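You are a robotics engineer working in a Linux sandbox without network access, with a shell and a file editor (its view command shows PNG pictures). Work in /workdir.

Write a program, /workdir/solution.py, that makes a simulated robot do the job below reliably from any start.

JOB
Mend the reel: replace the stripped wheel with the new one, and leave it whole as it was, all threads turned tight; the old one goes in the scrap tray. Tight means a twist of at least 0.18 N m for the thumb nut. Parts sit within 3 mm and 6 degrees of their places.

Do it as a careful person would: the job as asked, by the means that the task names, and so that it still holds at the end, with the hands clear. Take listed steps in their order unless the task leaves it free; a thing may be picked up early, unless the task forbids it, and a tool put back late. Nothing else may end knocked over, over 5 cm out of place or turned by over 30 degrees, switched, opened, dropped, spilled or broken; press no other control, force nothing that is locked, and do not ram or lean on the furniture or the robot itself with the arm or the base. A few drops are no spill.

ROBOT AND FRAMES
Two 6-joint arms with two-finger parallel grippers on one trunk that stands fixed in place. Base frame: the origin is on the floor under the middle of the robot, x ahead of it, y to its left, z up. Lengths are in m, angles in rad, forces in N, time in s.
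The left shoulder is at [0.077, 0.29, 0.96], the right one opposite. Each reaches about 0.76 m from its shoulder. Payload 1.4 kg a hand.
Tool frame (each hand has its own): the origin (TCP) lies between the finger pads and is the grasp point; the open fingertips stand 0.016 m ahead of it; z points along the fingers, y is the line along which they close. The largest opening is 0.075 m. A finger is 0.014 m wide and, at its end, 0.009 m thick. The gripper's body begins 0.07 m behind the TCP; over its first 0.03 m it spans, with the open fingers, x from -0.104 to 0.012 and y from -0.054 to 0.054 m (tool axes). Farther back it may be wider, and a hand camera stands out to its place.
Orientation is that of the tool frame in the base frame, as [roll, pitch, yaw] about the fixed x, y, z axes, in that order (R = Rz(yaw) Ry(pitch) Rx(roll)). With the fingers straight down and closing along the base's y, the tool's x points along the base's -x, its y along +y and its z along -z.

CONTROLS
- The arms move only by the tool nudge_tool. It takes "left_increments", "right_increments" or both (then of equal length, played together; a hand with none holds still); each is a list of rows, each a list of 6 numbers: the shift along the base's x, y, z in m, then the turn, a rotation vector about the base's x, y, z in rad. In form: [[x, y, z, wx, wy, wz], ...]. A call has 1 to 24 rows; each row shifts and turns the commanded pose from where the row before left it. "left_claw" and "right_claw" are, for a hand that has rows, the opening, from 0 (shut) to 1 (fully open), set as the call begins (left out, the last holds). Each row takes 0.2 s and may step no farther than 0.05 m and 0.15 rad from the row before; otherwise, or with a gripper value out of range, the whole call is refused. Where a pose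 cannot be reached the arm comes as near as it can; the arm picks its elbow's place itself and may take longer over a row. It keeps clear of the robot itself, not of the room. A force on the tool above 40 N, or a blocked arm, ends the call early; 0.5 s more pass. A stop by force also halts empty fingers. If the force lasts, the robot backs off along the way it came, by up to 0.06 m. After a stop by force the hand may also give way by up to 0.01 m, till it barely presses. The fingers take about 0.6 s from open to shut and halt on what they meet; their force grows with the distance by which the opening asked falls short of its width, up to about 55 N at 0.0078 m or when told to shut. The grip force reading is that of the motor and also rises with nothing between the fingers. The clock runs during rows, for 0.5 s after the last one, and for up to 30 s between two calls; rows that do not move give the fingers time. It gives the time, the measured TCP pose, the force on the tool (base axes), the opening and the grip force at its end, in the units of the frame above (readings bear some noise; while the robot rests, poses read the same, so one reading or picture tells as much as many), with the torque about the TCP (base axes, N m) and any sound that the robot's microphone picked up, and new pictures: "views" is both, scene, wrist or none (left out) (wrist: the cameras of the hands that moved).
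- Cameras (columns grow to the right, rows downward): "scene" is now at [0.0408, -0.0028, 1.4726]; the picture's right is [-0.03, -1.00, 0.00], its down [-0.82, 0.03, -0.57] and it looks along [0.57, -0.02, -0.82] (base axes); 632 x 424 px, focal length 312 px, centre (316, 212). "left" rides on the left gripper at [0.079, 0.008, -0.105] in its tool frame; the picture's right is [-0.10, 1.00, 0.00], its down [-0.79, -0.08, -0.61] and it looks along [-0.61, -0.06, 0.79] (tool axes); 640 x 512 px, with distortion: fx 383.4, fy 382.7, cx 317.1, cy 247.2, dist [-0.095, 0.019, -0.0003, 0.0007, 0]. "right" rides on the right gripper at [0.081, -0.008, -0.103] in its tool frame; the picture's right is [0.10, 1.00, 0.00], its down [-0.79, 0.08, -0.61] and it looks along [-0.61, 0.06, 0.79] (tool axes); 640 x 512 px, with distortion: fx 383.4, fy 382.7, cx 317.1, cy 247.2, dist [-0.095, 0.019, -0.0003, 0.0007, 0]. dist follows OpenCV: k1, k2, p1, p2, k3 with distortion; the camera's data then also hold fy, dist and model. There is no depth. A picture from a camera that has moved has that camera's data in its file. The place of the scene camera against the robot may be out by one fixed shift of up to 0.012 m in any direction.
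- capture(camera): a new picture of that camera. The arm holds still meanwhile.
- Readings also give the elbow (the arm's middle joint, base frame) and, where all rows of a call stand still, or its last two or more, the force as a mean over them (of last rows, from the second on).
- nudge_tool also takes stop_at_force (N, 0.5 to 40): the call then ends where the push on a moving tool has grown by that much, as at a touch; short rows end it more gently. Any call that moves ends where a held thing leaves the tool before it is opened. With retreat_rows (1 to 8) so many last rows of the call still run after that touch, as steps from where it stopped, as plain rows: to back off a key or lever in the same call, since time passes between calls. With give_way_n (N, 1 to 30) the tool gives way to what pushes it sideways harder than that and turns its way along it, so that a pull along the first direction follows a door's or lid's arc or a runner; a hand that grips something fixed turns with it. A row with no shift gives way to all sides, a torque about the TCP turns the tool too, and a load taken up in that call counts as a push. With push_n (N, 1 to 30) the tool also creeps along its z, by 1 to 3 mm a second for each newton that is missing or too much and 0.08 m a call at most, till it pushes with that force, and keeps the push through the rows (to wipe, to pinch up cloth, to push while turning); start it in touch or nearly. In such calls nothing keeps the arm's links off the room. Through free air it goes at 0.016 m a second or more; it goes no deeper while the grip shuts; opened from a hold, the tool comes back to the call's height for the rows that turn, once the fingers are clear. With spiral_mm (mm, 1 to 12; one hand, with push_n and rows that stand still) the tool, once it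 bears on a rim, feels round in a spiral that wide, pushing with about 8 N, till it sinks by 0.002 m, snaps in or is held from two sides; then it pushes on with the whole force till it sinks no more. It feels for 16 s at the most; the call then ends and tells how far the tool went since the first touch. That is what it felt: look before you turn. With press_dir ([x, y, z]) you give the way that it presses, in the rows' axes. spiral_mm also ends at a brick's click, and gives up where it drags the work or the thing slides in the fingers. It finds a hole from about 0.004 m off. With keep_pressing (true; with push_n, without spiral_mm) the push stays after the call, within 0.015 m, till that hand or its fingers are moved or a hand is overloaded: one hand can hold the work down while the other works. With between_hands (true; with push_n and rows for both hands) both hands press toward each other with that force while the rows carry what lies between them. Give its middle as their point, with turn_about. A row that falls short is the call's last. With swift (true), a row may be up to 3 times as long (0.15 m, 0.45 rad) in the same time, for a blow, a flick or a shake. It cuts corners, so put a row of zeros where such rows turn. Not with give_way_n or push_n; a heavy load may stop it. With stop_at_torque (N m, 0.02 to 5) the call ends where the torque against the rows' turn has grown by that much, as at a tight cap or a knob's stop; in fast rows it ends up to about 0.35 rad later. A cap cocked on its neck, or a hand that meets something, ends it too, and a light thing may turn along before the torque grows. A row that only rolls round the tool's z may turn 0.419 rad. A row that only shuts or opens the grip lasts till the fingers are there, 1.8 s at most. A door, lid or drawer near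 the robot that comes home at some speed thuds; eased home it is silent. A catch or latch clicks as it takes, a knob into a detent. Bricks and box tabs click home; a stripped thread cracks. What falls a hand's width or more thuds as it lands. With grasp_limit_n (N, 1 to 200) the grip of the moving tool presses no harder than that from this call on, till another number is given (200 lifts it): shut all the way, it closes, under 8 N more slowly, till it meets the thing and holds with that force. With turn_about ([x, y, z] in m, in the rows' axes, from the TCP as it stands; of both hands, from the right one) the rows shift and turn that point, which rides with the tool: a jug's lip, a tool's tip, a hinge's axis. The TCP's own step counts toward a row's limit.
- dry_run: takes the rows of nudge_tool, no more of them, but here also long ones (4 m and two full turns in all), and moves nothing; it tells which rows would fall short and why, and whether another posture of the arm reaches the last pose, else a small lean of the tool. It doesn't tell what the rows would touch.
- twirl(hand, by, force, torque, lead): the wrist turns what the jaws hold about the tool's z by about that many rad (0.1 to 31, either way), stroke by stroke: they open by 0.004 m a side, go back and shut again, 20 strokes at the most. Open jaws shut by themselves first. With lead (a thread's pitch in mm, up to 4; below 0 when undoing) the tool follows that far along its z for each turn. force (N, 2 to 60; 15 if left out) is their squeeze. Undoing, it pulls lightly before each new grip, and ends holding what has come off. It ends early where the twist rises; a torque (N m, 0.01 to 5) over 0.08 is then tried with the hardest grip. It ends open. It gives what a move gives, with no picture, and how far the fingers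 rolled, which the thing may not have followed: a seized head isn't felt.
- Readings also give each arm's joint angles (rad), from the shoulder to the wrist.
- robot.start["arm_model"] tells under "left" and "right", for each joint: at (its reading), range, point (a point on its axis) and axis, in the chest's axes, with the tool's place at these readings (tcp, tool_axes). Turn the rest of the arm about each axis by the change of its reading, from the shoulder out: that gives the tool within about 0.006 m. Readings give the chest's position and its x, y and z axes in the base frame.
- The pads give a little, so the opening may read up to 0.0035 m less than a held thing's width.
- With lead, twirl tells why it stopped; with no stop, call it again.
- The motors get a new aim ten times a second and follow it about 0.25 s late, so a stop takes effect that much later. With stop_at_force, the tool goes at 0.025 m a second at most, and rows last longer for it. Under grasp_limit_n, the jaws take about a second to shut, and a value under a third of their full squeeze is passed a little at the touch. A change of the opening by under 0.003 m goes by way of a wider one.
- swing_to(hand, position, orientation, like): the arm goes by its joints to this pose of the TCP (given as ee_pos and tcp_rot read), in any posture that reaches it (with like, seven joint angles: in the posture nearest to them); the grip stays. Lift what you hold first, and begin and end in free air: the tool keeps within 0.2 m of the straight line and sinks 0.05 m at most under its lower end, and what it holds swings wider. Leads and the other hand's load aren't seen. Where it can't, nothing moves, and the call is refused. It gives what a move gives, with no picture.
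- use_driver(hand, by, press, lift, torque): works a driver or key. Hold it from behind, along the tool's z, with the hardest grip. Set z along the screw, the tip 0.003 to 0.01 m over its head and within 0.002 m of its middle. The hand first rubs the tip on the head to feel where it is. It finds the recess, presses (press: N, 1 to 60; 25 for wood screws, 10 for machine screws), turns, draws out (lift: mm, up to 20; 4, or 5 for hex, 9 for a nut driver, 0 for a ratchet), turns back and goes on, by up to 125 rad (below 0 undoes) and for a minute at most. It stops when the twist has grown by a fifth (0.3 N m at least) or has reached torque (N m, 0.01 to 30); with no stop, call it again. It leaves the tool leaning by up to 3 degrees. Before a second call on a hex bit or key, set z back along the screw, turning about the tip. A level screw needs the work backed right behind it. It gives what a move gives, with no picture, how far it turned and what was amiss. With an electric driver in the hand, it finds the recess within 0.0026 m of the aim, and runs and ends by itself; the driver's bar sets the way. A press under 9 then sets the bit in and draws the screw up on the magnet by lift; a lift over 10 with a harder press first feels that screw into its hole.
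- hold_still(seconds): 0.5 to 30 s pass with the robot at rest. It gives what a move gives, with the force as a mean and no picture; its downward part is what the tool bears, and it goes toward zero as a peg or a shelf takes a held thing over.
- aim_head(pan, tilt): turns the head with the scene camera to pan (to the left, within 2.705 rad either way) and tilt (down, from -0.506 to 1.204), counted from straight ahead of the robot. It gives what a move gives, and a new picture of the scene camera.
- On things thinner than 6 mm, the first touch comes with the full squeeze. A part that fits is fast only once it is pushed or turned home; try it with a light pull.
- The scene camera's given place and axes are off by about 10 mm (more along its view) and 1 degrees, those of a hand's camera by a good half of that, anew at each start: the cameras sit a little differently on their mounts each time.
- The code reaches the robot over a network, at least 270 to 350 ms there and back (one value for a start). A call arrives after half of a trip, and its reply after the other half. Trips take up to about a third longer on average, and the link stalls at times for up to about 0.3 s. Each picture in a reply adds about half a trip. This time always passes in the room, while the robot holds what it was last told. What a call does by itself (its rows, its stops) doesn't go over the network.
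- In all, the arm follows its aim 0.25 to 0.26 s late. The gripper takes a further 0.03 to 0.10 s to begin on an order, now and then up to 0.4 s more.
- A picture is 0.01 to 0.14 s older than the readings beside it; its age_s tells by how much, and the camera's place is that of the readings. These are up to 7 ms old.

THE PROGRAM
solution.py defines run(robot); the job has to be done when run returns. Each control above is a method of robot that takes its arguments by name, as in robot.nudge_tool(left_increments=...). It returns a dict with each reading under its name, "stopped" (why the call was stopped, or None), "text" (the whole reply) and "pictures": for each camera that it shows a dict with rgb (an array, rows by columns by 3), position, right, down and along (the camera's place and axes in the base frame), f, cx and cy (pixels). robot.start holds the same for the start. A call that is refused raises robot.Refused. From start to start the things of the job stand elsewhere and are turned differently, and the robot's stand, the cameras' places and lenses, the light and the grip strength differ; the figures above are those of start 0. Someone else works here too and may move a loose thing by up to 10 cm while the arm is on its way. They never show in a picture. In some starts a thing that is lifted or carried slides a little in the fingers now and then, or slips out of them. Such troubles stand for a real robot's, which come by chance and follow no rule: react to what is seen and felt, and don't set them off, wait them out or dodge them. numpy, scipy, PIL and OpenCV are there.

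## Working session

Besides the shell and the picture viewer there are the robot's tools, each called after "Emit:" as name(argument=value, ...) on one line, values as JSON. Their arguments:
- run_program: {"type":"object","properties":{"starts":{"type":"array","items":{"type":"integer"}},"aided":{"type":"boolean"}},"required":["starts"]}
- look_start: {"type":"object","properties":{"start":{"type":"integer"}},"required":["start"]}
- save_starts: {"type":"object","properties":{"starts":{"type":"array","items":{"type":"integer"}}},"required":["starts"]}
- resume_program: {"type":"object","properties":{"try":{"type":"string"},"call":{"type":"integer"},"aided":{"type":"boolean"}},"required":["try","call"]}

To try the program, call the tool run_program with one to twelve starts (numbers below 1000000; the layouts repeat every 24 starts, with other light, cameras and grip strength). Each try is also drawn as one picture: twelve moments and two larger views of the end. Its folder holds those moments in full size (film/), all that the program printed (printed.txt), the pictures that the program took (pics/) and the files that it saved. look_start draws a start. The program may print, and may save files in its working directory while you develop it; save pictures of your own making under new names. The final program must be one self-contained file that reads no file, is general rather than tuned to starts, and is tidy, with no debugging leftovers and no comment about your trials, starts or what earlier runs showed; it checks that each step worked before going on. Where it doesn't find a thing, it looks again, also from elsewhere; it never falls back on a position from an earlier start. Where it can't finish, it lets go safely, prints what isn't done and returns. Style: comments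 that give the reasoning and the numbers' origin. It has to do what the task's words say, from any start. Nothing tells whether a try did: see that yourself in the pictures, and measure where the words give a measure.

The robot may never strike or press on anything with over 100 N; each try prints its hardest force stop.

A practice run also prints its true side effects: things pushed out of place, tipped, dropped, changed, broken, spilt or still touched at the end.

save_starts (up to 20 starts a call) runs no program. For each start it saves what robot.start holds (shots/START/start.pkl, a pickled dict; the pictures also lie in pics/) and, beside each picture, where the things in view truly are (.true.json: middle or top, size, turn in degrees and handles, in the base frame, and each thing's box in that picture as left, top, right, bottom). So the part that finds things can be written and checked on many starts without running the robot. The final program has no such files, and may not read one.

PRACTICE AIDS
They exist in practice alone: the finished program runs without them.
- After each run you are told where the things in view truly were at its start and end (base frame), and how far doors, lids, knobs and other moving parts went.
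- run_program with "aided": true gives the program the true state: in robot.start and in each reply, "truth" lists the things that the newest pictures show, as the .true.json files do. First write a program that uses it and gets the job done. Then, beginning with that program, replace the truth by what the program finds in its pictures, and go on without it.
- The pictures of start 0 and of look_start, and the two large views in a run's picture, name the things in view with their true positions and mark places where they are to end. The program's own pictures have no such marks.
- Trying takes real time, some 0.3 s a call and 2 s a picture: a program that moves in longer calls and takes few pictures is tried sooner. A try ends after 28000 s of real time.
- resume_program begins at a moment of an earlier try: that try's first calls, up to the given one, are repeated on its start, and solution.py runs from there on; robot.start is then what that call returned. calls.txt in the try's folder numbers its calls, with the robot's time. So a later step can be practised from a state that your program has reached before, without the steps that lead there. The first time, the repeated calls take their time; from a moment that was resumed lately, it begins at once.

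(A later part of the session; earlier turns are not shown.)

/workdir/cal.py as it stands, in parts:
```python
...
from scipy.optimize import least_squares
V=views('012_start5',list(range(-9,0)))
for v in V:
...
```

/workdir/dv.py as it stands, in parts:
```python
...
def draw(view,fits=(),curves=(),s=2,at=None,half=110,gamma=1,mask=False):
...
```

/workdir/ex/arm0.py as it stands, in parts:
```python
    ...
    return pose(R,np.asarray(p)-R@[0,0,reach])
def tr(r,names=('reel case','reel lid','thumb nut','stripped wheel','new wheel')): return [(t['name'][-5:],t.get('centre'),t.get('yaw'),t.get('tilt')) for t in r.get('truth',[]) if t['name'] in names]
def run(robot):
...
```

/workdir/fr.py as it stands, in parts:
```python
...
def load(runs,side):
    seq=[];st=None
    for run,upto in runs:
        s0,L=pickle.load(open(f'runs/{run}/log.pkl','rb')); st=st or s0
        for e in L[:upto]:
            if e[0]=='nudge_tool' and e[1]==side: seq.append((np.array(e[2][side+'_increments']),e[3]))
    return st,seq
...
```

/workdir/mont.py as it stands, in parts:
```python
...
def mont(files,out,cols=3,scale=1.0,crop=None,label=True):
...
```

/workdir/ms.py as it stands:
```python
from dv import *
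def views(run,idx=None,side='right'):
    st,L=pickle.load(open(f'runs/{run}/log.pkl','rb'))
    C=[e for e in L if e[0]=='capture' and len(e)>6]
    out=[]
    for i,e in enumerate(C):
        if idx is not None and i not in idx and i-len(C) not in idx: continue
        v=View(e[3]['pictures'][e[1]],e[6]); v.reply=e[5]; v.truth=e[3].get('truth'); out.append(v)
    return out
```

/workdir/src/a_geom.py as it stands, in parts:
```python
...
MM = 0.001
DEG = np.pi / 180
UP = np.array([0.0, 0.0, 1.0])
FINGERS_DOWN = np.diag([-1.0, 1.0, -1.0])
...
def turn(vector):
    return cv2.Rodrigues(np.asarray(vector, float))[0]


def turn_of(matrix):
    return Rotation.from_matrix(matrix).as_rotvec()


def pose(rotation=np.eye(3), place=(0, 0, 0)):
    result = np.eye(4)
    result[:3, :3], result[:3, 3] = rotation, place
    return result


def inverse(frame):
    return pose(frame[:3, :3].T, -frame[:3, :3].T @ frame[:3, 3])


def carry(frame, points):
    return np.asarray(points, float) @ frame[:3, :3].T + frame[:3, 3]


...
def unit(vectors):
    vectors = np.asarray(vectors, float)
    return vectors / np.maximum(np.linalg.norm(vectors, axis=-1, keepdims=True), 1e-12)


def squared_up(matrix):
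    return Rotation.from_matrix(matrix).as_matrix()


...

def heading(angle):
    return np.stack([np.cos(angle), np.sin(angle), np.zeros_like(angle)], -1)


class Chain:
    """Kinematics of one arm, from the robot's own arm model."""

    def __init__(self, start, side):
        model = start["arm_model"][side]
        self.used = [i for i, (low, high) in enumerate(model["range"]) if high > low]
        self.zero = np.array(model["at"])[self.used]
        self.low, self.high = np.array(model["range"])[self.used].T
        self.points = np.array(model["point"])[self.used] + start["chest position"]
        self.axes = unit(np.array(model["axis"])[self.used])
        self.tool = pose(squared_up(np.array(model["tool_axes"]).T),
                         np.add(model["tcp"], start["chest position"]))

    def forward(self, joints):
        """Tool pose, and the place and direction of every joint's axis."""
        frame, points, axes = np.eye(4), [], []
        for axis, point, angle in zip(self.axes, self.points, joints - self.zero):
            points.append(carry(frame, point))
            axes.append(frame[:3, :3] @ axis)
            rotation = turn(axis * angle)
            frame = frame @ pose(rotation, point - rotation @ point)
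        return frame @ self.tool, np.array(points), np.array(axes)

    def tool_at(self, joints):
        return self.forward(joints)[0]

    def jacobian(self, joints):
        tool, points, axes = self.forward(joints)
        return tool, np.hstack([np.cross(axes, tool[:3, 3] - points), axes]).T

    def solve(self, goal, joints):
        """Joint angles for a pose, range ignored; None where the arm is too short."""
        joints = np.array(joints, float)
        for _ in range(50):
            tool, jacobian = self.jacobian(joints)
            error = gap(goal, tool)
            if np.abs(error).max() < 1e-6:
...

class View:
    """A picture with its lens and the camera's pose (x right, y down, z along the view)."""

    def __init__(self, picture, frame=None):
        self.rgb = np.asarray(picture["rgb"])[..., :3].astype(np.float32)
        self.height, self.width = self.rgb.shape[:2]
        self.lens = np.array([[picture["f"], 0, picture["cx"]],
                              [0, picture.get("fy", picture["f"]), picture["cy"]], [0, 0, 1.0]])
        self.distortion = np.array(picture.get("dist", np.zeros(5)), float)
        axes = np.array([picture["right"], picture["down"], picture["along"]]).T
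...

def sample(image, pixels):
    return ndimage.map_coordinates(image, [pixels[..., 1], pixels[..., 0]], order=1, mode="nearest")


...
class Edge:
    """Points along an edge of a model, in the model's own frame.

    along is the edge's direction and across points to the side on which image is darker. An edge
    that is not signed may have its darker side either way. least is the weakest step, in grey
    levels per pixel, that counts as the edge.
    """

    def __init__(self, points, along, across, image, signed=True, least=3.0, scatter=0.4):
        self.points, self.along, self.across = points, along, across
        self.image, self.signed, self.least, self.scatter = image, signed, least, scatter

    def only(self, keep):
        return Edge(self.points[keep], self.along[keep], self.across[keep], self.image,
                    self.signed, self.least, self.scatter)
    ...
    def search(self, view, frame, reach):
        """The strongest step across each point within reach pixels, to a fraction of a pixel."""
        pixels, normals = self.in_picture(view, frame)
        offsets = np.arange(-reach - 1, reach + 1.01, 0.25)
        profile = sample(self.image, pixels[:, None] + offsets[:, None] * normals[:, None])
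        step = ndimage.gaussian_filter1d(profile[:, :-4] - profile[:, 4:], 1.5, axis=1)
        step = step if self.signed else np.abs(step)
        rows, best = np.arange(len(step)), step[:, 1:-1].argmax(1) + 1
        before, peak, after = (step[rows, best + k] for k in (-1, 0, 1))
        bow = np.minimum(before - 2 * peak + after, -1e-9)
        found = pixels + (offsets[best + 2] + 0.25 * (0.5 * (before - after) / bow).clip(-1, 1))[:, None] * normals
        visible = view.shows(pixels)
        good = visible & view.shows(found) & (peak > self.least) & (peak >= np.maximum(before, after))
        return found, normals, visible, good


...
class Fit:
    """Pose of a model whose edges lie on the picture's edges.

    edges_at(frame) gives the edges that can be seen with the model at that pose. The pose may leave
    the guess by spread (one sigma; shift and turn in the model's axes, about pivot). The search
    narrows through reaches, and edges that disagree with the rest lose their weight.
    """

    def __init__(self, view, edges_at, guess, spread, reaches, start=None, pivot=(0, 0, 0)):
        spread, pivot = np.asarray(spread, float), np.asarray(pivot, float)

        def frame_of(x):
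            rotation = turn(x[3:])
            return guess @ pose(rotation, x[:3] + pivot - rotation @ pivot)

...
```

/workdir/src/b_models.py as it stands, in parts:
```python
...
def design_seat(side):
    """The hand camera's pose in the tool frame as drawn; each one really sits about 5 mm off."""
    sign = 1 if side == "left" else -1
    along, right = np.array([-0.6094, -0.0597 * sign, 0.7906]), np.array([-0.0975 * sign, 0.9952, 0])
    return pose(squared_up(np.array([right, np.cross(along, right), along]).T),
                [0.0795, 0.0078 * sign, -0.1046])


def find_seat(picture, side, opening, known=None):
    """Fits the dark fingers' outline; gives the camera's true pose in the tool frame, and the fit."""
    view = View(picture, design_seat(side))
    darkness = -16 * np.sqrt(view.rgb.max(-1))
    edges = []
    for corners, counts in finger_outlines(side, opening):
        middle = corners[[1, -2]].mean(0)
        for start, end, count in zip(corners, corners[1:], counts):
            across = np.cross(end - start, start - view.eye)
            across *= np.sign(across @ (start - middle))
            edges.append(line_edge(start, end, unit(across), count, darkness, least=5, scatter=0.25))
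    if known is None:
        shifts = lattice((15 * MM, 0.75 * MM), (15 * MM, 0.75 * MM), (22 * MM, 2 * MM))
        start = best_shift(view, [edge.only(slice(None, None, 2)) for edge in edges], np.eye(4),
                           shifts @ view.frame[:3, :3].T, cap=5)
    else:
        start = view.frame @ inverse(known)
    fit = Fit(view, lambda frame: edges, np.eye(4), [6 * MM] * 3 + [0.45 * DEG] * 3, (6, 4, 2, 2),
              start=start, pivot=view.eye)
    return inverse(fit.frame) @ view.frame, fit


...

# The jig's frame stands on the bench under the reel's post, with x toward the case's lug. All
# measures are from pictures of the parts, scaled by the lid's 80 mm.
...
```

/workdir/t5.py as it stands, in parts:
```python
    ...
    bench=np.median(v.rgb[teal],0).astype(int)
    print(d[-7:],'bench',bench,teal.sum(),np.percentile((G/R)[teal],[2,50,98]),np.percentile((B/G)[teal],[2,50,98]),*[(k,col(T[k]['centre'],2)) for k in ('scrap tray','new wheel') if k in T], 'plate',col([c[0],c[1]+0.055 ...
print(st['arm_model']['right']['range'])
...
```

View /workdir/v/a.png

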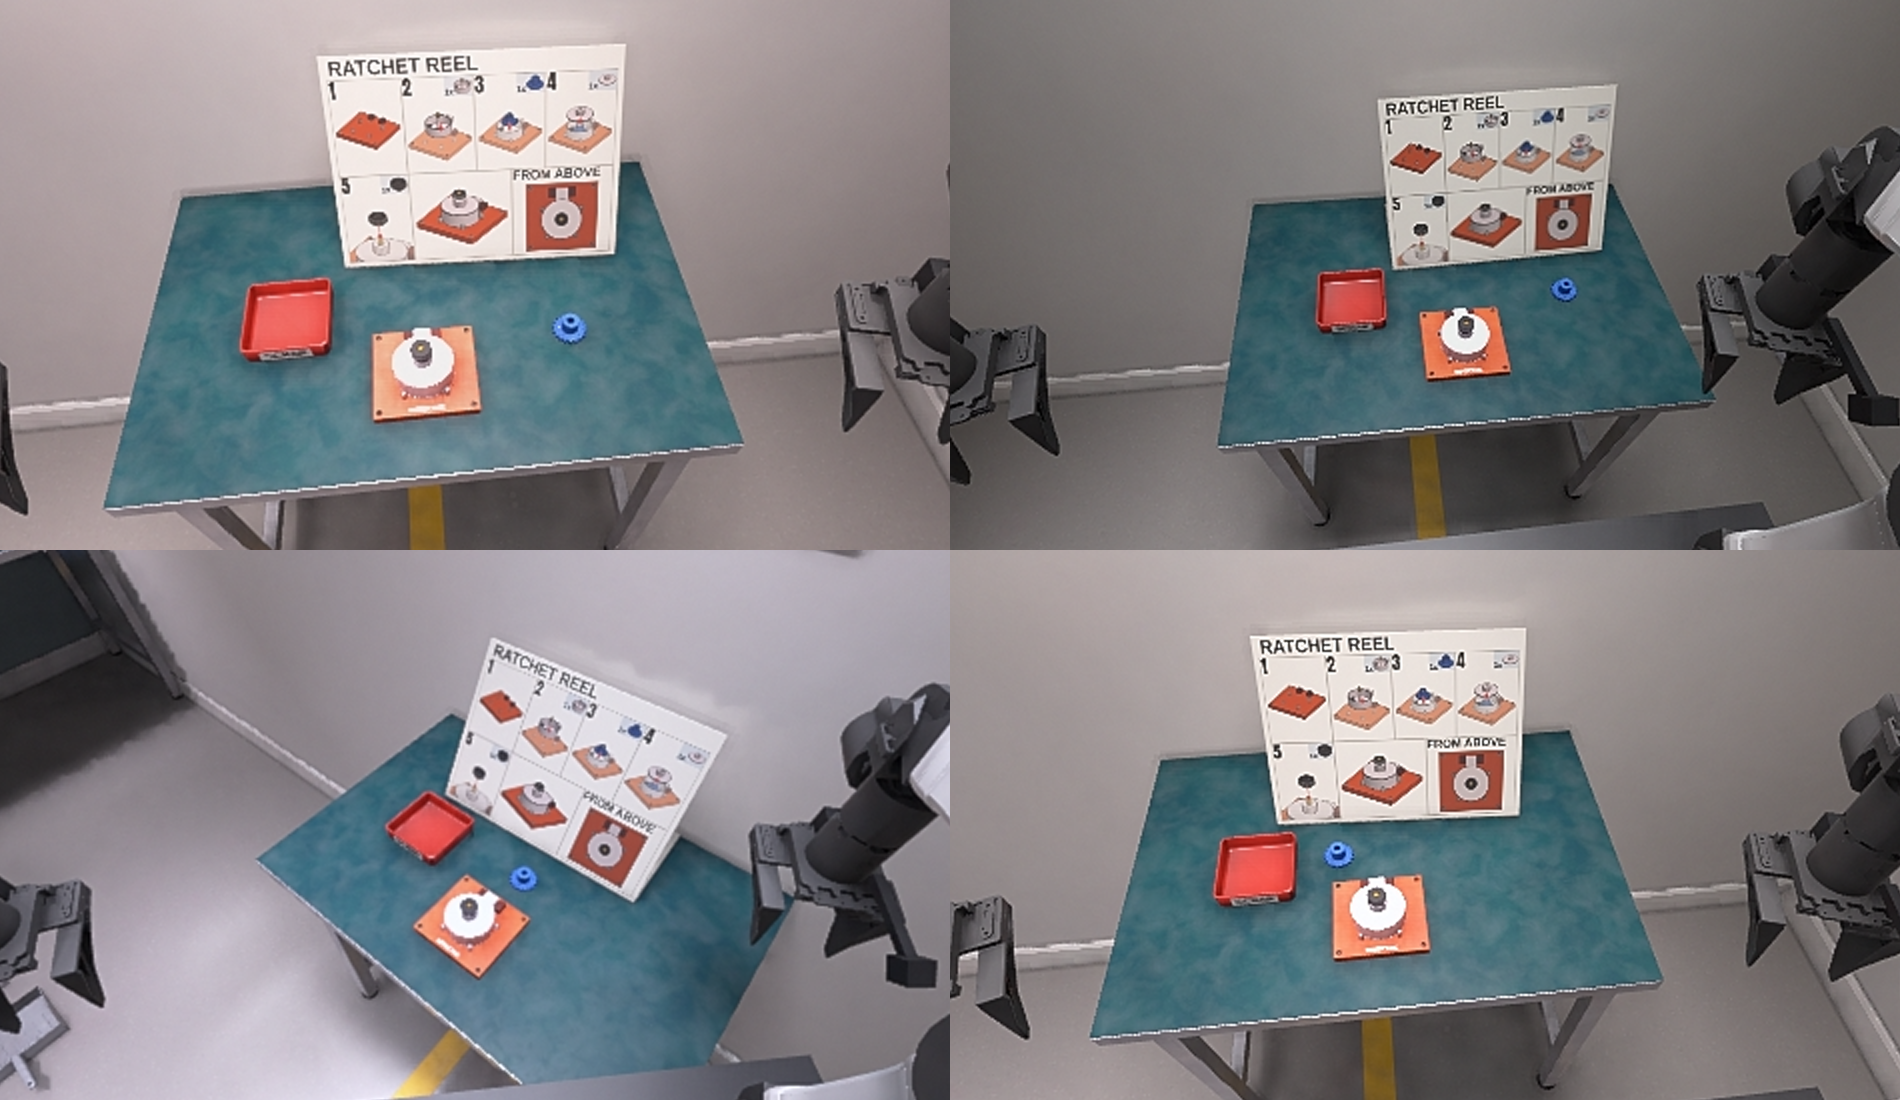

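```bash
cd /workdir; cp lib.py lib_old.py; mkdir -p old; cp -r src old/src1; python - <<'E'
s=open('src/a_geom.py').read()
head=s[:s.index('def sample(image, pixels):')]
head=head.replace('''def heading(angle):
    return np.stack([np.cos(angle), np.sin(angle), np.zeros_like(angle)], -1)
''','''def heading(angle):
    return np.stack([np.cos(angle), np.sin(angle), np.zeros_like(angle)], -1)


def bearing(vector):
    return np.arctan2(vector[1], vector[0])


def upright(place, yaw=0.0):
    return pose(turn(yaw * UP), place)


def shifted(frame, shift):
    return pose(frame[:3, :3], frame[:3, 3] + shift)


def swung(frame, rotation, pivot):
    """The frame, turned by a rotation vector about a point."""
    matrix = turn(rotation)
    return pose(matrix, pivot - matrix @ pivot) @ frame


def tilt_of(frame):
    return np.arccos(frame[2, 2].clip(-1, 1))


def levelled(frame):
    """The frame, stood upright by the shortest turn."""
    return pose(turn(unit(np.cross(frame[:3, 2], UP)) * tilt_of(frame)) @ frame[:3, :3], frame[:3, 3])


def spread(shifts, turns, axes=np.eye(3)):
    """Covariance of a pose, from one sigma along and about each of the axes."""
    both = np.kron(np.eye(2), axes)
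    return both @ np.diag(np.r_[np.ones(3) * shifts, np.ones(3) * turns] ** 2) @ both.T


def circle(count):
    return heading(2 * np.pi * (np.arange(count) + 0.5) / count)


def cylinder(radius, low, high):
    return np.r_[radius * circle(24) + low * UP, radius * circle(24) + high * UP]


def box(xs, ys, zs):
    return np.array([[x, y, z] for x in xs for y in ys for z in zs], float)


def lattice(*halves_and_steps):
    axes = [step * np.arange(-round(half / step), round(half / step) + 1) for half, step in halves_and_steps]
    return np.stack(np.meshgrid(*axes, indexing="ij"), -1).reshape(-1, len(axes))
''')
chain=head[head.index('class Chain:'):head.index('class View:')]
geom=head[:head.index('class Chain:')]
open('src/a_geom.py','w').write(geom+chain)
E
rm src/b_models.py
cat > src/b_vision.py <<'E'
# ------------------------------------------------------------------------------ pictures

class View:
    """A picture with its lens and the camera's pose (x right, y down, z along the view)."""

    def __init__(self, picture, frame=None):
        self.rgb = np.asarray(picture["rgb"])[..., :3].astype(np.float32)
        self.tones = 16 * np.sqrt(self.rgb)  # spreads the darks, where the nut and fingers are
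        self.height, self.width = self.rgb.shape[:2]
        self.lens = np.array([[picture["f"], 0, picture["cx"]],
                              [0, picture.get("fy", picture["f"]), picture["cy"]], [0, 0, 1.0]])
        self.distortion = np.array(picture.get("dist", np.zeros(5)), float)
        axes = np.array([picture["right"], picture["down"], picture["along"]]).T
        self.frame = pose(squared_up(axes), picture["position"]) if frame is None else frame
        self.hidden = np.zeros((self.height, self.width), np.uint8)

    @property
    def eye(self):
        return self.frame[:3, 3]

    def project(self, points):
        local = (np.asarray(points, float) - self.eye) @ self.frame[:3, :3]
        depth = np.maximum(local[..., 2], 1e-3)
        x, y = local[..., 0] / depth, local[..., 1] / depth
        k1, k2, p1, p2, k3 = self.distortion
        r2 = np.minimum(x * x + y * y, 2.0)  # the polynomial holds only near the picture
        bend = 1 + r2 * (k1 + r2 * (k2 + r2 * k3))
        u = x * bend + 2 * p1 * x * y + p2 * (r2 + 2 * x * x)
        v = y * bend + 2 * p2 * x * y + p1 * (r2 + 2 * y * y)
        return np.stack([u * self.lens[0, 0] + self.lens[0, 2],
                         v * self.lens[1, 1] + self.lens[1, 2]], -1)

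    def at(self, image, pixels):
        u, v = np.moveaxis(np.round(pixels.clip(0, [self.width - 1, self.height - 1])).astype(int), -1, 0)
        return image[v, u]

    def shows(self, pixels, border=3):
        inside = ((pixels >= border) & (pixels < np.array([self.width, self.height]) - border)).all(-1)
        return inside & (self.at(self.hidden, pixels) == 0)

    def mask_of(self, points, grow=0):
        """The pixels that the convex body with these corners covers."""
        mask = np.zeros_like(self.hidden)
        hull = cv2.convexHull(np.round(self.project(points).clip(-4000, 4000)).astype(np.int32))
        cv2.fillConvexPoly(mask, hull, 1)
        if grow:
            cv2.polylines(mask, [hull], True, 1, 2 * grow)
        return mask

    def share_of(self, colour, points):
        """The share of those points in sight that have a colour, and the share that is in sight."""
        pixels = self.project(points)
        seen = self.shows(pixels)
        return (self.at(colour(self.rgb), pixels) & seen).sum() / max(seen.sum(), 1), seen.mean()


# The colours are ratios of channels, which hold through changes of exposure and a mild cast.

def channels(rgb):
    return np.moveaxis(rgb + 1, -1, 0)


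def teal(rgb):
    red, green, blue = channels(rgb)
    return (green > 1.12 * red) & (blue > 1.12 * red) & (blue < 1.4 * green) & (green > 30)


def warm(rgb):
    red, green, blue = channels(rgb)
    return (red > 1.15 * green) & (red > 1.4 * blue) & (red > 60)


def orange(rgb):
    red, green, blue = channels(rgb)
    return warm(rgb) & (green - blue > 0.13 * (red - blue))


def scarlet(rgb):
    return warm(rgb) & ~orange(rgb)


def azure(rgb):
    red, green, blue = channels(rgb)
    return (blue > 1.4 * green) & (blue > 1.6 * red) | (blue > 235) & (blue > 1.3 * red)


def brown(rgb):
    red, green, blue = channels(rgb)
    return (red > 1.05 * green) & (red > 1.1 * blue) & (red < 1.7 * green) & (red < 225)


def pale(rgb):
    return (rgb.min(-1) > 115) & (rgb.min(-1) > 0.75 * rgb.max(-1))


def black(rgb):
    return (rgb.max(-1) < 125) & (rgb[..., 0] > 0.82 * rgb[..., 1]) & (rgb[..., 0] < 1.5 * rgb[..., 1] + 8)


# ------------------------------------------------------------------------------ fitting outlines

class Edge:
    """Points along an edge of a model, in the model's own frame.

    along is the edge's direction. In a grey image, across points to the edge's darker side; in a
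    colour image any change of colour counts. least is the weakest step, in levels per pixel, that
    passes for the edge, and scatter is how far in pixels a point may lie off by chance.
    """

    def __init__(self, points, along, across, image, least=3.0, scatter=0.4):
        self.points, self.along, self.across = points, along, across
        self.image, self.least, self.scatter = image, least, scatter

    def only(self, keep):
        return Edge(self.points[keep], self.along[keep], self.across[keep], self.image, self.least,
                    self.scatter)

    def in_picture(self, view, frame):
        pixels = view.project(carry(frame, self.points))
        tangent = view.project(carry(frame, self.points + 1e-4 * self.along)) - pixels
        side = view.project(carry(frame, self.points + 1e-4 * self.across)) - pixels
        normals = unit(tangent[:, ::-1] * [-1, 1])
        return pixels, normals * np.where((normals * side).sum(1) < 0, -1, 1)[:, None]

    def strength(self, step):
        return step if self.image.ndim == 2 else np.sqrt((step ** 2).mean(-1))

    def search(self, view, frame, reach):
        """The strongest step across each point within reach pixels, to a fraction of a pixel."""
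        pixels, normals = self.in_picture(view, frame)
        offsets = np.arange(-reach - 1, reach + 1.01, 0.25)
        places = (pixels[:, None] + offsets[:, None] * normals[:, None]).clip(-9, 4000).astype(np.float32)
        profile = cv2.remap(self.image, places, None, cv2.INTER_LINEAR, borderMode=cv2.BORDER_REPLICATE)
        step = self.strength(ndimage.gaussian_filter1d(profile[:, :-4] - profile[:, 4:], 1.5, axis=1))
        rows, best = np.arange(len(step)), step[:, 1:-1].argmax(1) + 1
        before, peak, after = (step[rows, best + k] for k in (-1, 0, 1))
        bow = np.minimum(before - 2 * peak + after, -1e-9)
        offset = offsets[best + 2] + 0.25 * (0.5 * (before - after) / bow).clip(-1, 1)
        found = pixels + offset[:, None] * normals
        visible = view.shows(pixels)
        good = visible & view.shows(found) & (peak > self.least) & (peak >= np.maximum(before, after))
        return found, normals, visible, good


def line_edge(start, end, across, count, image, **options):
    start, end = np.asarray(start, float), np.asarray(end, float)
    share = 0.08 + 0.84 * (np.arange(count)[:, None] + 0.5) / count  # corners are rounded
    return Edge(start + share * (end - start), np.tile(unit(end - start), (count, 1)),
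                np.tile(across, (count, 1)), image, **options)


def round_edge(radius, centre, count, image, darker_outside=True, **options):
    radial = circle(count)
    return Edge(radius * radial + centre, np.cross(UP, radial), radial if darker_outside else -radial,
                image, **options)


def joined(edges):
    first = edges[0]
    return Edge(*(np.concatenate([getattr(edge, name) for edge in edges])
                  for name in ("points", "along", "across")), first.image, first.least, first.scatter)


class Fit:
    """Pose of a model whose edges lie on the picture's edges.

    edges_at(frame) gives the edges that can be seen with the model at that pose. The pose may leave
    the guess as covariance allows, turning about pivot. The search narrows through reaches, and
    points that disagree with the rest lose their weight.
    """

    def __init__(self, view, edges_at, guess, covariance, reaches, start=None, pivot=None):
        pivot = guess[:3, 3] if pivot is None else pivot
        prior = np.linalg.inv(covariance)

        def frame_of(y):
            return shifted(swung(guess, y[3:], pivot), y[:3])

        offset = np.eye(4) if start is None else start @ inverse(guess)
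        x = np.r_[carry(offset, pivot) - pivot, turn_of(offset[:3, :3])]
        self.frame, self.covariance, self.count, self.share, self.strain = guess, covariance, 0, 0.0, 0.0
        self.found, self.agrees = np.zeros((0, 2)), np.zeros(0, bool)
        for reach in reaches:
            edges = [edge for edge in edges_at(frame_of(x)) if len(edge.points)]
            if not edges:
                return
            searches = [edge.search(view, frame_of(x), reach) for edge in edges]
            found, normals, visible, good = (np.concatenate(column) for column in zip(*searches))
            points = np.concatenate([edge.points for edge in edges])
            scatter = np.concatenate([np.full(len(edge.points), edge.scatter) for edge in edges])

            def misfit(y):
                return ((view.project(carry(frame_of(y), points)) - found) * normals).sum(1)

            slopes = np.stack([(misfit(x + 1e-6 * axis) - misfit(x)) / 1e-6 for axis in np.eye(6)], 1)
            for ease in (1.0, 0.6, 0.3, 0.2, 0.2):
                error = misfit(x)
                weights = good / (1 + (error / np.maximum(ease * reach, scatter)) ** 2) ** 2
                # Neighbours on an edge err together: about four points tell as much as one.
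                weights /= 4 * scatter ** 2
                stiffness = slopes.T @ (slopes * weights[:, None]) + prior
                x = x - np.linalg.solve(stiffness, slopes.T @ (weights * error) + prior @ x)
        agrees = good & (np.abs(misfit(x)) < 2.5 * scatter)
        self.frame, self.covariance = frame_of(x), np.linalg.inv(stiffness)
        self.count, self.share = int(agrees.sum()), agrees.sum() / max(visible.sum(), 1)
        self.strain = np.sqrt(x @ prior @ x)
        self.found, self.agrees = found[good], agrees[good]


def best_of(view, edges_at, frames, shifts, cap=6.0, blur=1.5):
    """That one of frames, moved by that one of shifts, at which the model's edges show best."""
    slopes, best = {}, (-np.inf, frames[0])
    for frame in frames:
        score = np.zeros(len(shifts))
        for edge in edges_at(frame):
            if id(edge.image) not in slopes:
                smooth = cv2.GaussianBlur(edge.image, (0, 0), blur)
                slopes[id(edge.image)] = np.stack([cv2.Sobel(smooth, cv2.CV_32F, *order) / -8
                                                   for order in ((1, 0), (0, 1))], -1)
            normals = edge.in_picture(view, frame)[1].astype(np.float32)
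            pixels = view.project(carry(frame, edge.points)[None] + shifts[:, None])
            step = np.einsum("sp...k,pk->sp...", view.at(slopes[id(edge.image)], pixels), normals)
            score += (edge.strength(step).clip(-cap, cap) * view.shows(pixels)).sum(1)
        if score.max() > best[0]:
            best = score.max(), shifted(frame, shifts[score.argmax()])
    return best[1]


E
cat > src/c_models.py <<'E'
# ------------------------------------------------------------------------------ the gripper

# Outline of the two fingers as the right hand's camera sees them (tool axes, jaws shut), triangulated
# from pictures at several openings, with the points to take on each stretch. The left hand is its
# mirror image.
FINGER_OUTLINES = (
    (1, np.array([[6.7, 25.9, -57.8], [6.3, 7.0, -11.8], [6.2, 2.45, 14.6], [5.95, 0.0, 15.65],
                  [-5.1, 0.0, 15.6], [-17.5, -0.15, 1.1], [-36.4, 1.35, -18.85]]) * MM,
     (12, 8, 1, 4, 4, 9)),
    (-1, np.array([[3.8, -25.1, -59.9], [6.0, -23.4, -49.6], [6.05, -7.5, -11.8], [5.85, -2.9, 14.85],
                   [6.2, -0.2, 15.7], [-4.75, -0.05, 15.2], [-17.45, -0.1, 1.65],
                   [-35.5, -1.35, -18.15]]) * MM,
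     (3, 12, 8, 1, 4, 4, 9)))
FULL_OPENING = 75 * MM
PINCH = np.array([0, 0, 9.5 * MM])  # where the pads take a part: 6.5 mm behind the fingertips


def finger_outlines(side, opening):
    mirror = [1, -1, 1] if side == "left" else [1, 1, 1]
    return [((corners + [0, sign * opening / 2, 0]) * mirror, counts)
            for sign, corners, counts in FINGER_OUTLINES]


def hand_points(opening):
    """Points on the outside of the fingers, the gripper's body, the wrist and the camera."""
    half = opening / 2
    return np.r_[box((-0.006, 0.007), (-half - 0.004, -half, half, half + 0.004), (0.016,)),
                 box((-0.017, 0.007), (-half - 0.008, -half, half, half + 0.008), (0.001,)),
                 box((-0.037, 0.007), (-half - 0.013, half + 0.013), (-0.02,)),
                 box((-0.104, -0.046, 0.012), (-0.06, 0, 0.06), (-0.065, -0.1, -0.16)),
                 box((0.06, 0.08, 0.1), (-0.025, 0, 0.025), (-0.09, -0.125))]


def grip_pose(point, yaw, lean):
    """The tool's pose with its pinch at a point and its fingers leaning toward the bearing yaw."""
    rotation = turn(yaw * UP) @ turn([0, -lean, 0]) @ FINGERS_DOWN
    return pose(rotation, point - rotation @ PINCH)


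def design_seat(side):
    """The hand camera's pose in the tool frame as drawn; each one really sits about 5 mm off."""
    sign = 1 if side == "left" else -1
    along, right = np.array([-0.6094, -0.0597 * sign, 0.7906]), np.array([-0.0975 * sign, 0.9952, 0])
    return pose(squared_up(np.array([right, np.cross(along, right), along]).T),
                [0.0795, 0.0078 * sign, -0.1046])


def find_seat(picture, side, opening):
    """Fits the dark fingers' outline; gives the camera's true pose in the tool frame, and the fit."""
    view = View(picture, design_seat(side))
    darkness = -view.tones.max(-1)
    edges = []
    for corners, counts in finger_outlines(side, opening):
        middle = corners[[1, -2]].mean(0)
        for start, end, count in zip(corners, corners[1:], counts):
            across = np.cross(end - start, start - view.eye)
            across *= np.sign(across @ (start - middle))
            edges.append(line_edge(start, end, unit(across), count, darkness, least=5, scatter=0.25))
    outline = joined(edges)
    shifts = lattice((15 * MM, 0.75 * MM), (15 * MM, 0.75 * MM), (22 * MM, 2 * MM)) @ view.frame[:3, :3].T
    start = best_of(view, lambda frame: [outline.only(slice(None, None, 2))], [np.eye(4)], shifts, cap=5)
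    fit = Fit(view, lambda frame: [outline], np.eye(4), spread(10 * MM, 0.8 * DEG), (6, 4, 2, 2), start,
              pivot=view.eye)
    return inverse(fit.frame) @ view.frame, fit


def hide_gripper(view, tool, side, opening):
    for corners, _ in finger_outlines(side, opening):
        root = corners[[0, -1]] + [[0, 0, -5 * MM], [-25 * MM, 0, -30 * MM]]
        pixels = view.project(carry(tool, np.r_[root[:1], corners, root[1:]]))
        outline = [np.round(pixels).astype(np.int32)]
        cv2.fillPoly(view.hidden, outline, 1)
        cv2.polylines(view.hidden, outline, True, 1, 5)
    view.hidden |= view.mask_of(carry(tool, box((-0.09, 0.012), (-0.07, 0.07), (-0.1, -0.055))), 3)


# ------------------------------------------------------------------------------ the reel's parts

class Part:
    """A round part, in a frame at the middle of its underside. Measures are given in mm.

    tubes (inner radius, outer radius, low, high) make up its bulk. rims (radius, height) and flanks
    (radius, low, high) are the edges that show, and face (radius, height) is a ring in its colour.
    It is held at the height grip, where it is width wide, and belongs at the height seat in the jig.
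    """

    def __init__(self, name, tubes, rims, flanks, colour=pale, face=(0, 0), grip=0, width=0, seat=0,
                 toothed=False):
        self.name, self.colour, self.toothed = name, colour, toothed
        self.tubes, self.rims, self.flanks = (np.array(rows) * MM for rows in (tubes, rims, flanks))
        self.face = face[0] * MM * circle(24) + face[1] * MM * UP
        self.grip, self.width, self.seat = grip * MM, width * MM, seat * MM
        self.radius, self.top = self.tubes[:, 1].max(), self.tubes[:, 3].max()
        self.hull = np.concatenate([cylinder(*tube[1:]) for tube in self.tubes])

    def covers(self, frame, points, eye, grow):
        """Which of the points the part, standing at frame, hides from the eye."""
        start = carry(inverse(frame), points)
        ray = carry(inverse(frame), eye) - start
        nearest = -(start[:, :2] * ray[:, :2]).sum(1) / np.maximum((ray[:, :2] ** 2).sum(1), 1e-12)
        covered = np.zeros(len(start), bool)
        for inner, outer, low, high in self.tubes:
            ends = np.sort([(level - start[:, 2]) / ray[:, 2] for level in (low - grow, high + grow)], 0)
            enters, leaves = ends.clip(0.004, 1)  # a point does not hide itself
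            first, least, last = (np.linalg.norm(start[:, :2] + share[:, None] * ray[:, :2], axis=1)
                                  for share in (enters, nearest.clip(enters, leaves), leaves))
            covered |= (leaves > enters) & (least < outer + grow) & (np.maximum(first, last) > inner - grow)
        return covered

    def edges(self, view, frame, others=(), teeth=True):
        eye = carry(inverse(frame), view.eye)
        options = dict(image=view.tones, least=2.5)
        edges = [round_edge(radius, height * UP, int(14 + radius / (0.7 * MM)), **options)
                 for radius, height in self.rims]
        for radius, low, high in self.flanks:
            for sign in (-1, 1):
                out = heading(bearing(eye) + sign * np.arccos(radius / max(np.hypot(*eye[:2]), radius)))
                edges.append(line_edge(radius * out + low * UP, radius * out + high * UP, out,
                                       int((high - low) / (2 * MM)), **options))
        if self.toothed and teeth:
            for angle in np.arange(TEETH) * TOOTH:
                tip, root, last_root = (radius * heading(angle + ahead) + DISC_TOP * UP for radius, ahead in
                                        ((TIP_RADIUS, 0), (ROOT_RADIUS, 0), (ROOT_RADIUS, -TOOTH)))
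                edges += [line_edge(last_root, tip, heading(angle), 2, **options),
                          line_edge(root, tip, heading(angle + np.pi / 2), 1, **options)]
        outline = joined(edges)
        points = carry(frame, outline.points)
        covered = self.covers(frame, points, view.eye, -0.3 * MM)
        return [uncovered(outline.only(~covered), frame, view, others)]

    def find(self, view, guess, covariance, others=(), pivot=None, starts=None):
        """Fits the part near a guess, after a search over three sigma of its place."""
        variances, axes = np.linalg.eigh(covariance[:3, :3])
        # Along the view a shift changes little in the picture, so it may be sought in longer steps.
        sight = unit(guess[:3, 3] - view.eye)
        steps = 0.7 * MM / np.maximum(np.linalg.norm(np.cross(axes.T, sight), axis=1), 0.2)
        halves = 3 * np.sqrt(variances)
        if np.prod(2 * halves / steps + 1) > 12000:
            halves[np.abs(axes.T @ sight).argmax() if variances[0] > 0.3 * variances[2] else 0] = 0
        start = best_of(view, lambda frame: self.edges(view, frame, others, teeth=False), starts or [guess],
                        lattice(*zip(halves, steps)) @ axes.T, cap=5, blur=1.2)
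        if self.toothed:
            phases = [start @ upright((0, 0, 0), angle) for angle in np.linspace(-0.45, 0.5, 20) * TOOTH]
            start = best_of(view, lambda frame: self.edges(view, frame, others), phases, np.zeros((1, 3)))
        fit = Fit(view, lambda frame: self.edges(view, frame, others), guess, covariance, (4, 3, 2, 1.5),
                  start, pivot)
        tint, in_sight = view.share_of(self.colour, carry(fit.frame, self.face))
        fit.sure = fit.count >= 20 and fit.share >= 0.5 and tint >= 0.4 and in_sight >= 0.2
        return fit


def uncovered(edge, frame, view, others):
    """What is left of an edge behind the other parts, given with their poses."""
    for part, place in others:
        edge = edge.only(~part.covers(place, carry(frame, edge.points), view.eye, 0.7 * MM))
    return edge


# All measures are from pictures of the parts from several sides, scaled by the lid's 80 mm. Heights
# in the jig count from the bench. Rims are a little less than the bulk, as their edges are broken.
TEETH, TIP_RADIUS, ROOT_RADIUS, DISC_TOP = 18, 24.7 * MM, 20.5 * MM, 7 * MM
TOOTH = 2 * np.pi / TEETH
WHEEL_SHAPE = dict(tubes=[(5.3, 24.5, 0, 7), (5.3, 12, 7, 25)], rims=[(11.8, 25), (5.6, 25), (11.9, 7)],
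                   flanks=[(12, 8, 24)], face=(8.7, 25), grip=18, width=24, seat=18, toothed=True)
OLD_WHEEL = Part("stripped wheel", colour=brown, **WHEEL_SHAPE)
NEW_WHEEL = Part("new wheel", colour=azure, **WHEEL_SHAPE)
LID = Part("lid", tubes=[(5.3, 36.5, 0, 5), (5.3, 40, 5, 8), (5.3, 13, 8, 23)],
           rims=[(40.1, 8), (13, 8.5), (12.6, 23), (5.6, 23)], flanks=[(13, 9, 22)],
           face=(30, 8), grip=18.5, width=26, seat=39)
NUT = Part("thumb nut", tubes=[(4.2, 11.5, 0, 5), (4.2, 14, 5, 15)],
           rims=[(13.6, 15), (4.1, 15), (13.7, 5), (11.5, 0)], flanks=[(13.9, 5.5, 14.5)],
           colour=black, face=(9, 15), grip=10.5, width=28, seat=62)
CASE = Part("case", tubes=[(0, 40, 14, 18), (37, 40, 18, 44), (0, 5, 18, 62), (0, 4, 62, 76)],
            rims=[(40.05, 44), (3.3, 76)], flanks=[(5, 46, 61), (4, 63, 75)], face=(38.5, 44))
STUD_TOP = CASE.top
PITCH, THREAD = 1.25 * MM, 7.5 * MM  # the nut comes free of the thread that far above its seat


# ------------------------------------------------------------------------------ plate and tray

class Slab:
    """A box of warm colour that stands on the bench; xs, ys and top are its extent in its frame."""

    def __init__(self, xs, ys, top, colour):
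        self.xs, self.ys, self.top, self.colour = np.array(xs) * MM, np.array(ys) * MM, top * MM, colour
        self.hull = box(self.xs, self.ys, (0, self.top))
        corners = self.hull[[0, 4, 6, 2]]
        self.sides = [(a, b, unit(np.cross(b - a, UP))) for a, b in zip(corners, np.roll(corners, -1, 0))]

    def outline(self, view, frame, image):
        """Its outline against the bench: the foot of the sides that face the eye, else their top."""
        eye = carry(inverse(frame), view.eye)
        rises = [self.top * UP * ((eye - a) @ out < 0) for a, _, out in self.sides]
        return [joined([line_edge(a + rise, b + rise, out, 16, image, least=8, scatter=1.0)
                        for (a, b, out), rise in zip(self.sides, rises)])]

    def find(self, view, guess, covariance, pivot=None, others=(), yaws=(0,), step=2 * MM):
        image = cv2.GaussianBlur(100 * warm(view.rgb).astype(np.float32), (0, 0), 1.0)

        def edges_at(frame):
            return [uncovered(edge, frame, view, others) for edge in self.outline(view, frame, image)]

        half = max(3 * np.sqrt(covariance[:2, :2].trace() / 2), 3 * step)
        start = best_of(view, edges_at, [guess @ upright((0, 0, 0), yaw) for yaw in yaws],
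                        lattice((half, step), (half, step), (0, step)), cap=10, blur=3.0)
        return Fit(view, edges_at, guess, covariance, (16, 10, 6, 3), start, pivot)


# The jig's frame stands on the bench under the reel's post, with x toward the case's lug.
PLATE = Slab((-62, 72), (-70, 70), 14, orange)
TRAY = Slab((-60, 60), (-60, 60), 30, scarlet)
TRAY_FLOOR, TRAY_INSIDE = 4 * MM, 56 * MM
SCREWS = [np.array([x, y, 14.7]) * MM for x in (-54, 64) for y in (-62, 62)]
SCREW_RADIUS = 3.9 * MM
LUG = box((0.038, 0.066), (-0.028, 0.028), (0.014, 0.032))  # with the two blocks that flank it


def find_plate(view, guess, covariance, pivot, others):
    """Fits the plate by its colour, then finely by the rim of its top and by its four screws."""
    rough = PLATE.find(view, guess, covariance, pivot, others,
                       yaws=np.array([0, -4, 4]) * DEG if covariance[5, 5] > (2 * DEG) ** 2 else (0,))
    red = np.ascontiguousarray(view.rgb[..., 0])  # in red the top outshines flanks, bench and screws
    rim = joined([line_edge(a + PLATE.top * UP, b + PLATE.top * UP, out, 24, red, least=8)
                  for a, b, out in PLATE.sides])
    screws = joined([round_edge(SCREW_RADIUS, centre, 12, red, darker_outside=False, least=8, scatter=0.3)
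                     for centre in SCREWS])
    lug = view.mask_of(carry(rough.frame, LUG), 2)
    edges = [uncovered(edge.only(view.at(lug, edge.in_picture(view, rough.frame)[0]) == 0), rough.frame,
                       view, others) for edge in (rim, screws)]
    fit = Fit(view, lambda frame: edges, guess, covariance, (7, 4, 3, 2), rough.frame, pivot)
    fit.sure = fit.count >= 25 and fit.share >= 0.75
    return fit


E
cat build.sh; sh build.sh; cat > t4.py <<'E'
from ms import *
V=views('012_start5',list(range(-9,0)))
jig=upright([0.39,-0.17,0.74])
ims=[];ims2=[]
def pts(p,v,f,o=()): return [carry(f.frame,e.points) for e in p.edges(v,f.frame,o)]
for i,v in enumerate(V):
    seat=find_seat(pickle.load(open('shots/5/start.pkl','rb'))['pictures']['right'],'right',0.075)[0] if i==0 else seat
    tool=v.frame@inverse(seat); hide_gripper(v,tool,'right',0.0747)
    t=time.time()
    p=find_plate(v,shifted(jig,[0.012,-0.015,0.005]),spread(10*MM,3*DEG),tool[:3,3],[(CASE,jig)])
    c=CASE.find(v,jig,spread([1.5*MM,1.5*MM,0.1*MM],0.1*DEG))
    w=OLD_WHEEL.find(v,shifted(jig,18*MM*UP),spread([1*MM,1*MM,0.5*MM],[0.3*DEG,0.3*DEG,20*DEG]),[(CASE,c.frame)])
    l=LID.find(v,upright([0.515,-0.28,0.74]),spread([8*MM,8*MM,2*MM],[1*DEG,1*DEG,0.1*DEG]),[(NUT,upright([0.509,-0.275,0.763]))])
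    n=NUT.find(v,upright([0.515,-0.28,0.763]),spread([8*MM,8*MM,2*MM],[1*DEG,1*DEG,0.1*DEG]))
    b=NEW_WHEEL.find(v,upright([0.38,-0.325,0.74]),spread([8*MM,8*MM,2*MM],[1*DEG,1*DEG,20*DEG]))
    print(i,round(time.time()-t,2))
    for k,f in zip('plate case old lid nut new'.split(),(p,c,w,l,n,b)):
        if f.count: print('   ',k,f.sure,f.count,round(f.share,2),f.frame[:3,3]*1000,turn_of(f.frame[:3,:3])/DEG,np.sqrt(np.diag(f.covariance))[:3]*1000)
    if i in (2,4): ims.append(draw(v,[c,w],pts(OLD_WHEEL,v,w),s=5,at=jig[:3,3]+0.04*UP,half=95))
    if i in (4,): ims.append(draw(v,[l,n],pts(NUT,v,n),s=7,at=l.frame[:3,3]+0.02*UP,half=67))
    if i in (5,): ims.append(draw(v,[b],pts(NEW_WHEEL,v,b),s=7,at=b.frame[:3,3]+0.01*UP,half=67))
mont(ims,'v/a.png',2,1.0)
E
python t4.py
```

```text
#!/bin/bash
cd /workdir; cat src/[a-z]_*.py > lib.py
0 1.21
    plate True 91 0.95 [ 389.98 -169.98  740.04] [ 0.03  0.07 -0.02] [0.37 0.36 0.26]
    case True 98 0.87 [ 389.26 -170.11  740.02] [-0.03 -0.01 -0.  ] [0.12 0.11 0.09]
    old True 84 0.75 [ 389.4  -169.93  757.98] [0.   0.03 9.46] [0.22 0.22 0.41]
    lid True 82 0.75 [ 506.51 -272.78  741.1 ] [-0.25 -0.4  -0.  ] [0.77 0.72 0.68]
    nut True 68 0.74 [ 509.02 -275.6   762.02] [-0.01 -0.08  0.  ] [1.46 1.37 1.15]
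    new False 20 0.18 [ 375.48 -308.15  738.38] [-0.07 -0.08 22.94] [0.74 2.01 1.59]
1 1.41
    plate True 98 0.97 [ 390.   -170.    740.02] [ 0.03  0.01 -0.  ] [0.4  0.4  0.26]
    case True 105 0.93 [ 389.23 -169.99  740.02] [-0.03 -0.02  0.  ] [0.11 0.11 0.09]
    old True 69 0.61 [ 389.36 -169.88  758.01] [-0.06 -0.03  9.86] [0.17 0.17 0.44]
    lid True 31 0.79 [ 507.24 -273.5   739.96] [ 0.01  0.13 -0.  ] [1.01 0.9  1.52]
    nut False 6 0.86 [ 496.91 -264.    761.33] [-0.05 -0.06 -0.  ] [1.77 1.63 1.93]
    new False 10 0.19 [ 375.04 -309.62  738.93] [-0.09 -0.14  3.86] [0.48 2.02 1.92]
2 1.58
    plate True 107 0.94 [ 389.99 -170.    740.02] [0.03 0.02 0.  ] [0.45 0.47 0.24]
    case True 108 0.96 [ 389.46 -169.95  740.04] [-0.  0.  0.] [0.11 0.11 0.1 ]
    old True 65 0.55 [ 389.57 -169.77  757.99] [ -0.03  -0.03 -10.08] [0.13 0.14 0.45]
    lid False 2 0.25 [ 491.18 -264.16  738.88] [-0.14 -0.21  0.  ] [3.68 5.49 1.98]
3 1.83
    plate True 90 0.95 [ 390.   -170.01  740.  ] [0.02 0.02 0.02] [0.3  0.43 0.22]
    case True 95 0.84 [ 389.53 -170.04  740.03] [ 0.01 -0.03  0.  ] [0.12 0.1  0.09]
    old True 81 0.72 [ 389.67 -170.08  757.97] [0.01 0.01 9.74] [0.27 0.14 0.43]
    lid True 87 0.82 [ 507.68 -273.77  739.87] [ 0.03 -0.27 -0.  ] [0.63 0.23 0.52]
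    nut True 59 0.66 [ 509.49 -275.12  761.69] [-0.17 -0.11  0.  ] [1.46 0.53 1.06]
4 1.63
    plate True 94 0.97 [ 390.   -170.01  739.99] [0.05 0.02 0.01] [0.29 0.44 0.21]
    case True 94 0.83 [ 389.31 -170.06  740.02] [ 0.02 -0.02  0.  ] [0.11 0.1  0.09]
    old True 66 0.63 [ 389.52 -169.87  757.93] [ 0.05  0.03 10.47] [0.2  0.13 0.45]
    lid True 64 0.75 [ 506.8  -273.42  740.79] [ 0.13 -0.07 -0.  ] [0.87 0.51 1.04]
    nut True 50 0.56 [ 508.85 -275.37  761.88] [ 0.04  0.06 -0.  ] [1.2  0.52 1.05]
    new False 14 0.2 [ 388.31 -303.02  739.47] [-0.19 -0.08 -5.96] [0.92 1.1  1.88]
5 1.57
    plate True 101 0.94 [ 389.99 -170.    740.01] [0.06 0.03 0.  ] [0.36 0.64 0.2 ]
    case True 110 0.97 [ 389.25 -169.81  740.04] [-0. -0.  0.] [0.11 0.1  0.1 ]
    old False 54 0.5 [ 389.51 -169.74  757.98] [ 0.04 -0.06 -9.88] [0.14 0.14 0.46]
    lid True 42 0.72 [ 508.26 -274.73  739.41] [-0.07 -0.58 -0.  ] [0.93 0.79 1.48]
    nut True 36 0.61 [ 510.29 -275.81  761.99] [0.12 0.03 0.  ] [1.4  0.93 1.65]
    new True 76 0.73 [ 386.42 -320.78  739.01] [-0.4   0.03 12.13] [0.26 0.75 1.29]
6 1.82
    plate True 66 0.99 [ 390.01 -170.08  740.04] [ 0.06  0.02 -0.  ] [0.44 0.84 0.28]
    case True 97 0.86 [ 389.18 -169.65  740.03] [ 0.03 -0.    0.  ] [0.1  0.12 0.09]
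    old True 77 0.7 [ 389.43 -169.68  758.07] [ 0.01 -0.01  9.29] [0.1  0.28 0.42]
7 1.73
    plate True 74 0.94 [ 390. -170.  740.] [ 0.01  0.01 -0.  ] [0.45 0.31 0.22]
    case True 100 0.88 [ 389.19 -169.86  740.02] [ 0.02 -0.01  0.  ] [0.1  0.11 0.09]
    old True 72 0.64 [ 389.45 -169.8   757.95] [-0.01 -0.02  9.16] [0.1  0.22 0.45]
    lid False 1 0.05 [ 492.72 -257.22  739.6 ] [-0.1 -0.1 -0. ] [5.74 5.61 2.  ]
8 1.54
    plate True 97 0.95 [ 390.01 -170.    740.  ] [0.02 0.02 0.  ] [0.51 0.35 0.2 ]
    case True 109 0.96 [ 389.41 -169.88  740.04] [0.01 0.01 0.  ] [0.1  0.12 0.1 ]
    old True 68 0.62 [ 389.32 -169.7   758.02] [ 0.02 -0.06  9.81] [0.12 0.15 0.47]
    lid True 21 1.0 [ 507.74 -273.88  739.76] [-0.08 -0.08 -0.  ] [1.1  0.27 1.84]
    nut False 1 0.07 [ 520.18 -257.73  763.  ] [-0.05  0.01 -0.  ] [7.79 1.85 2.  ]
```

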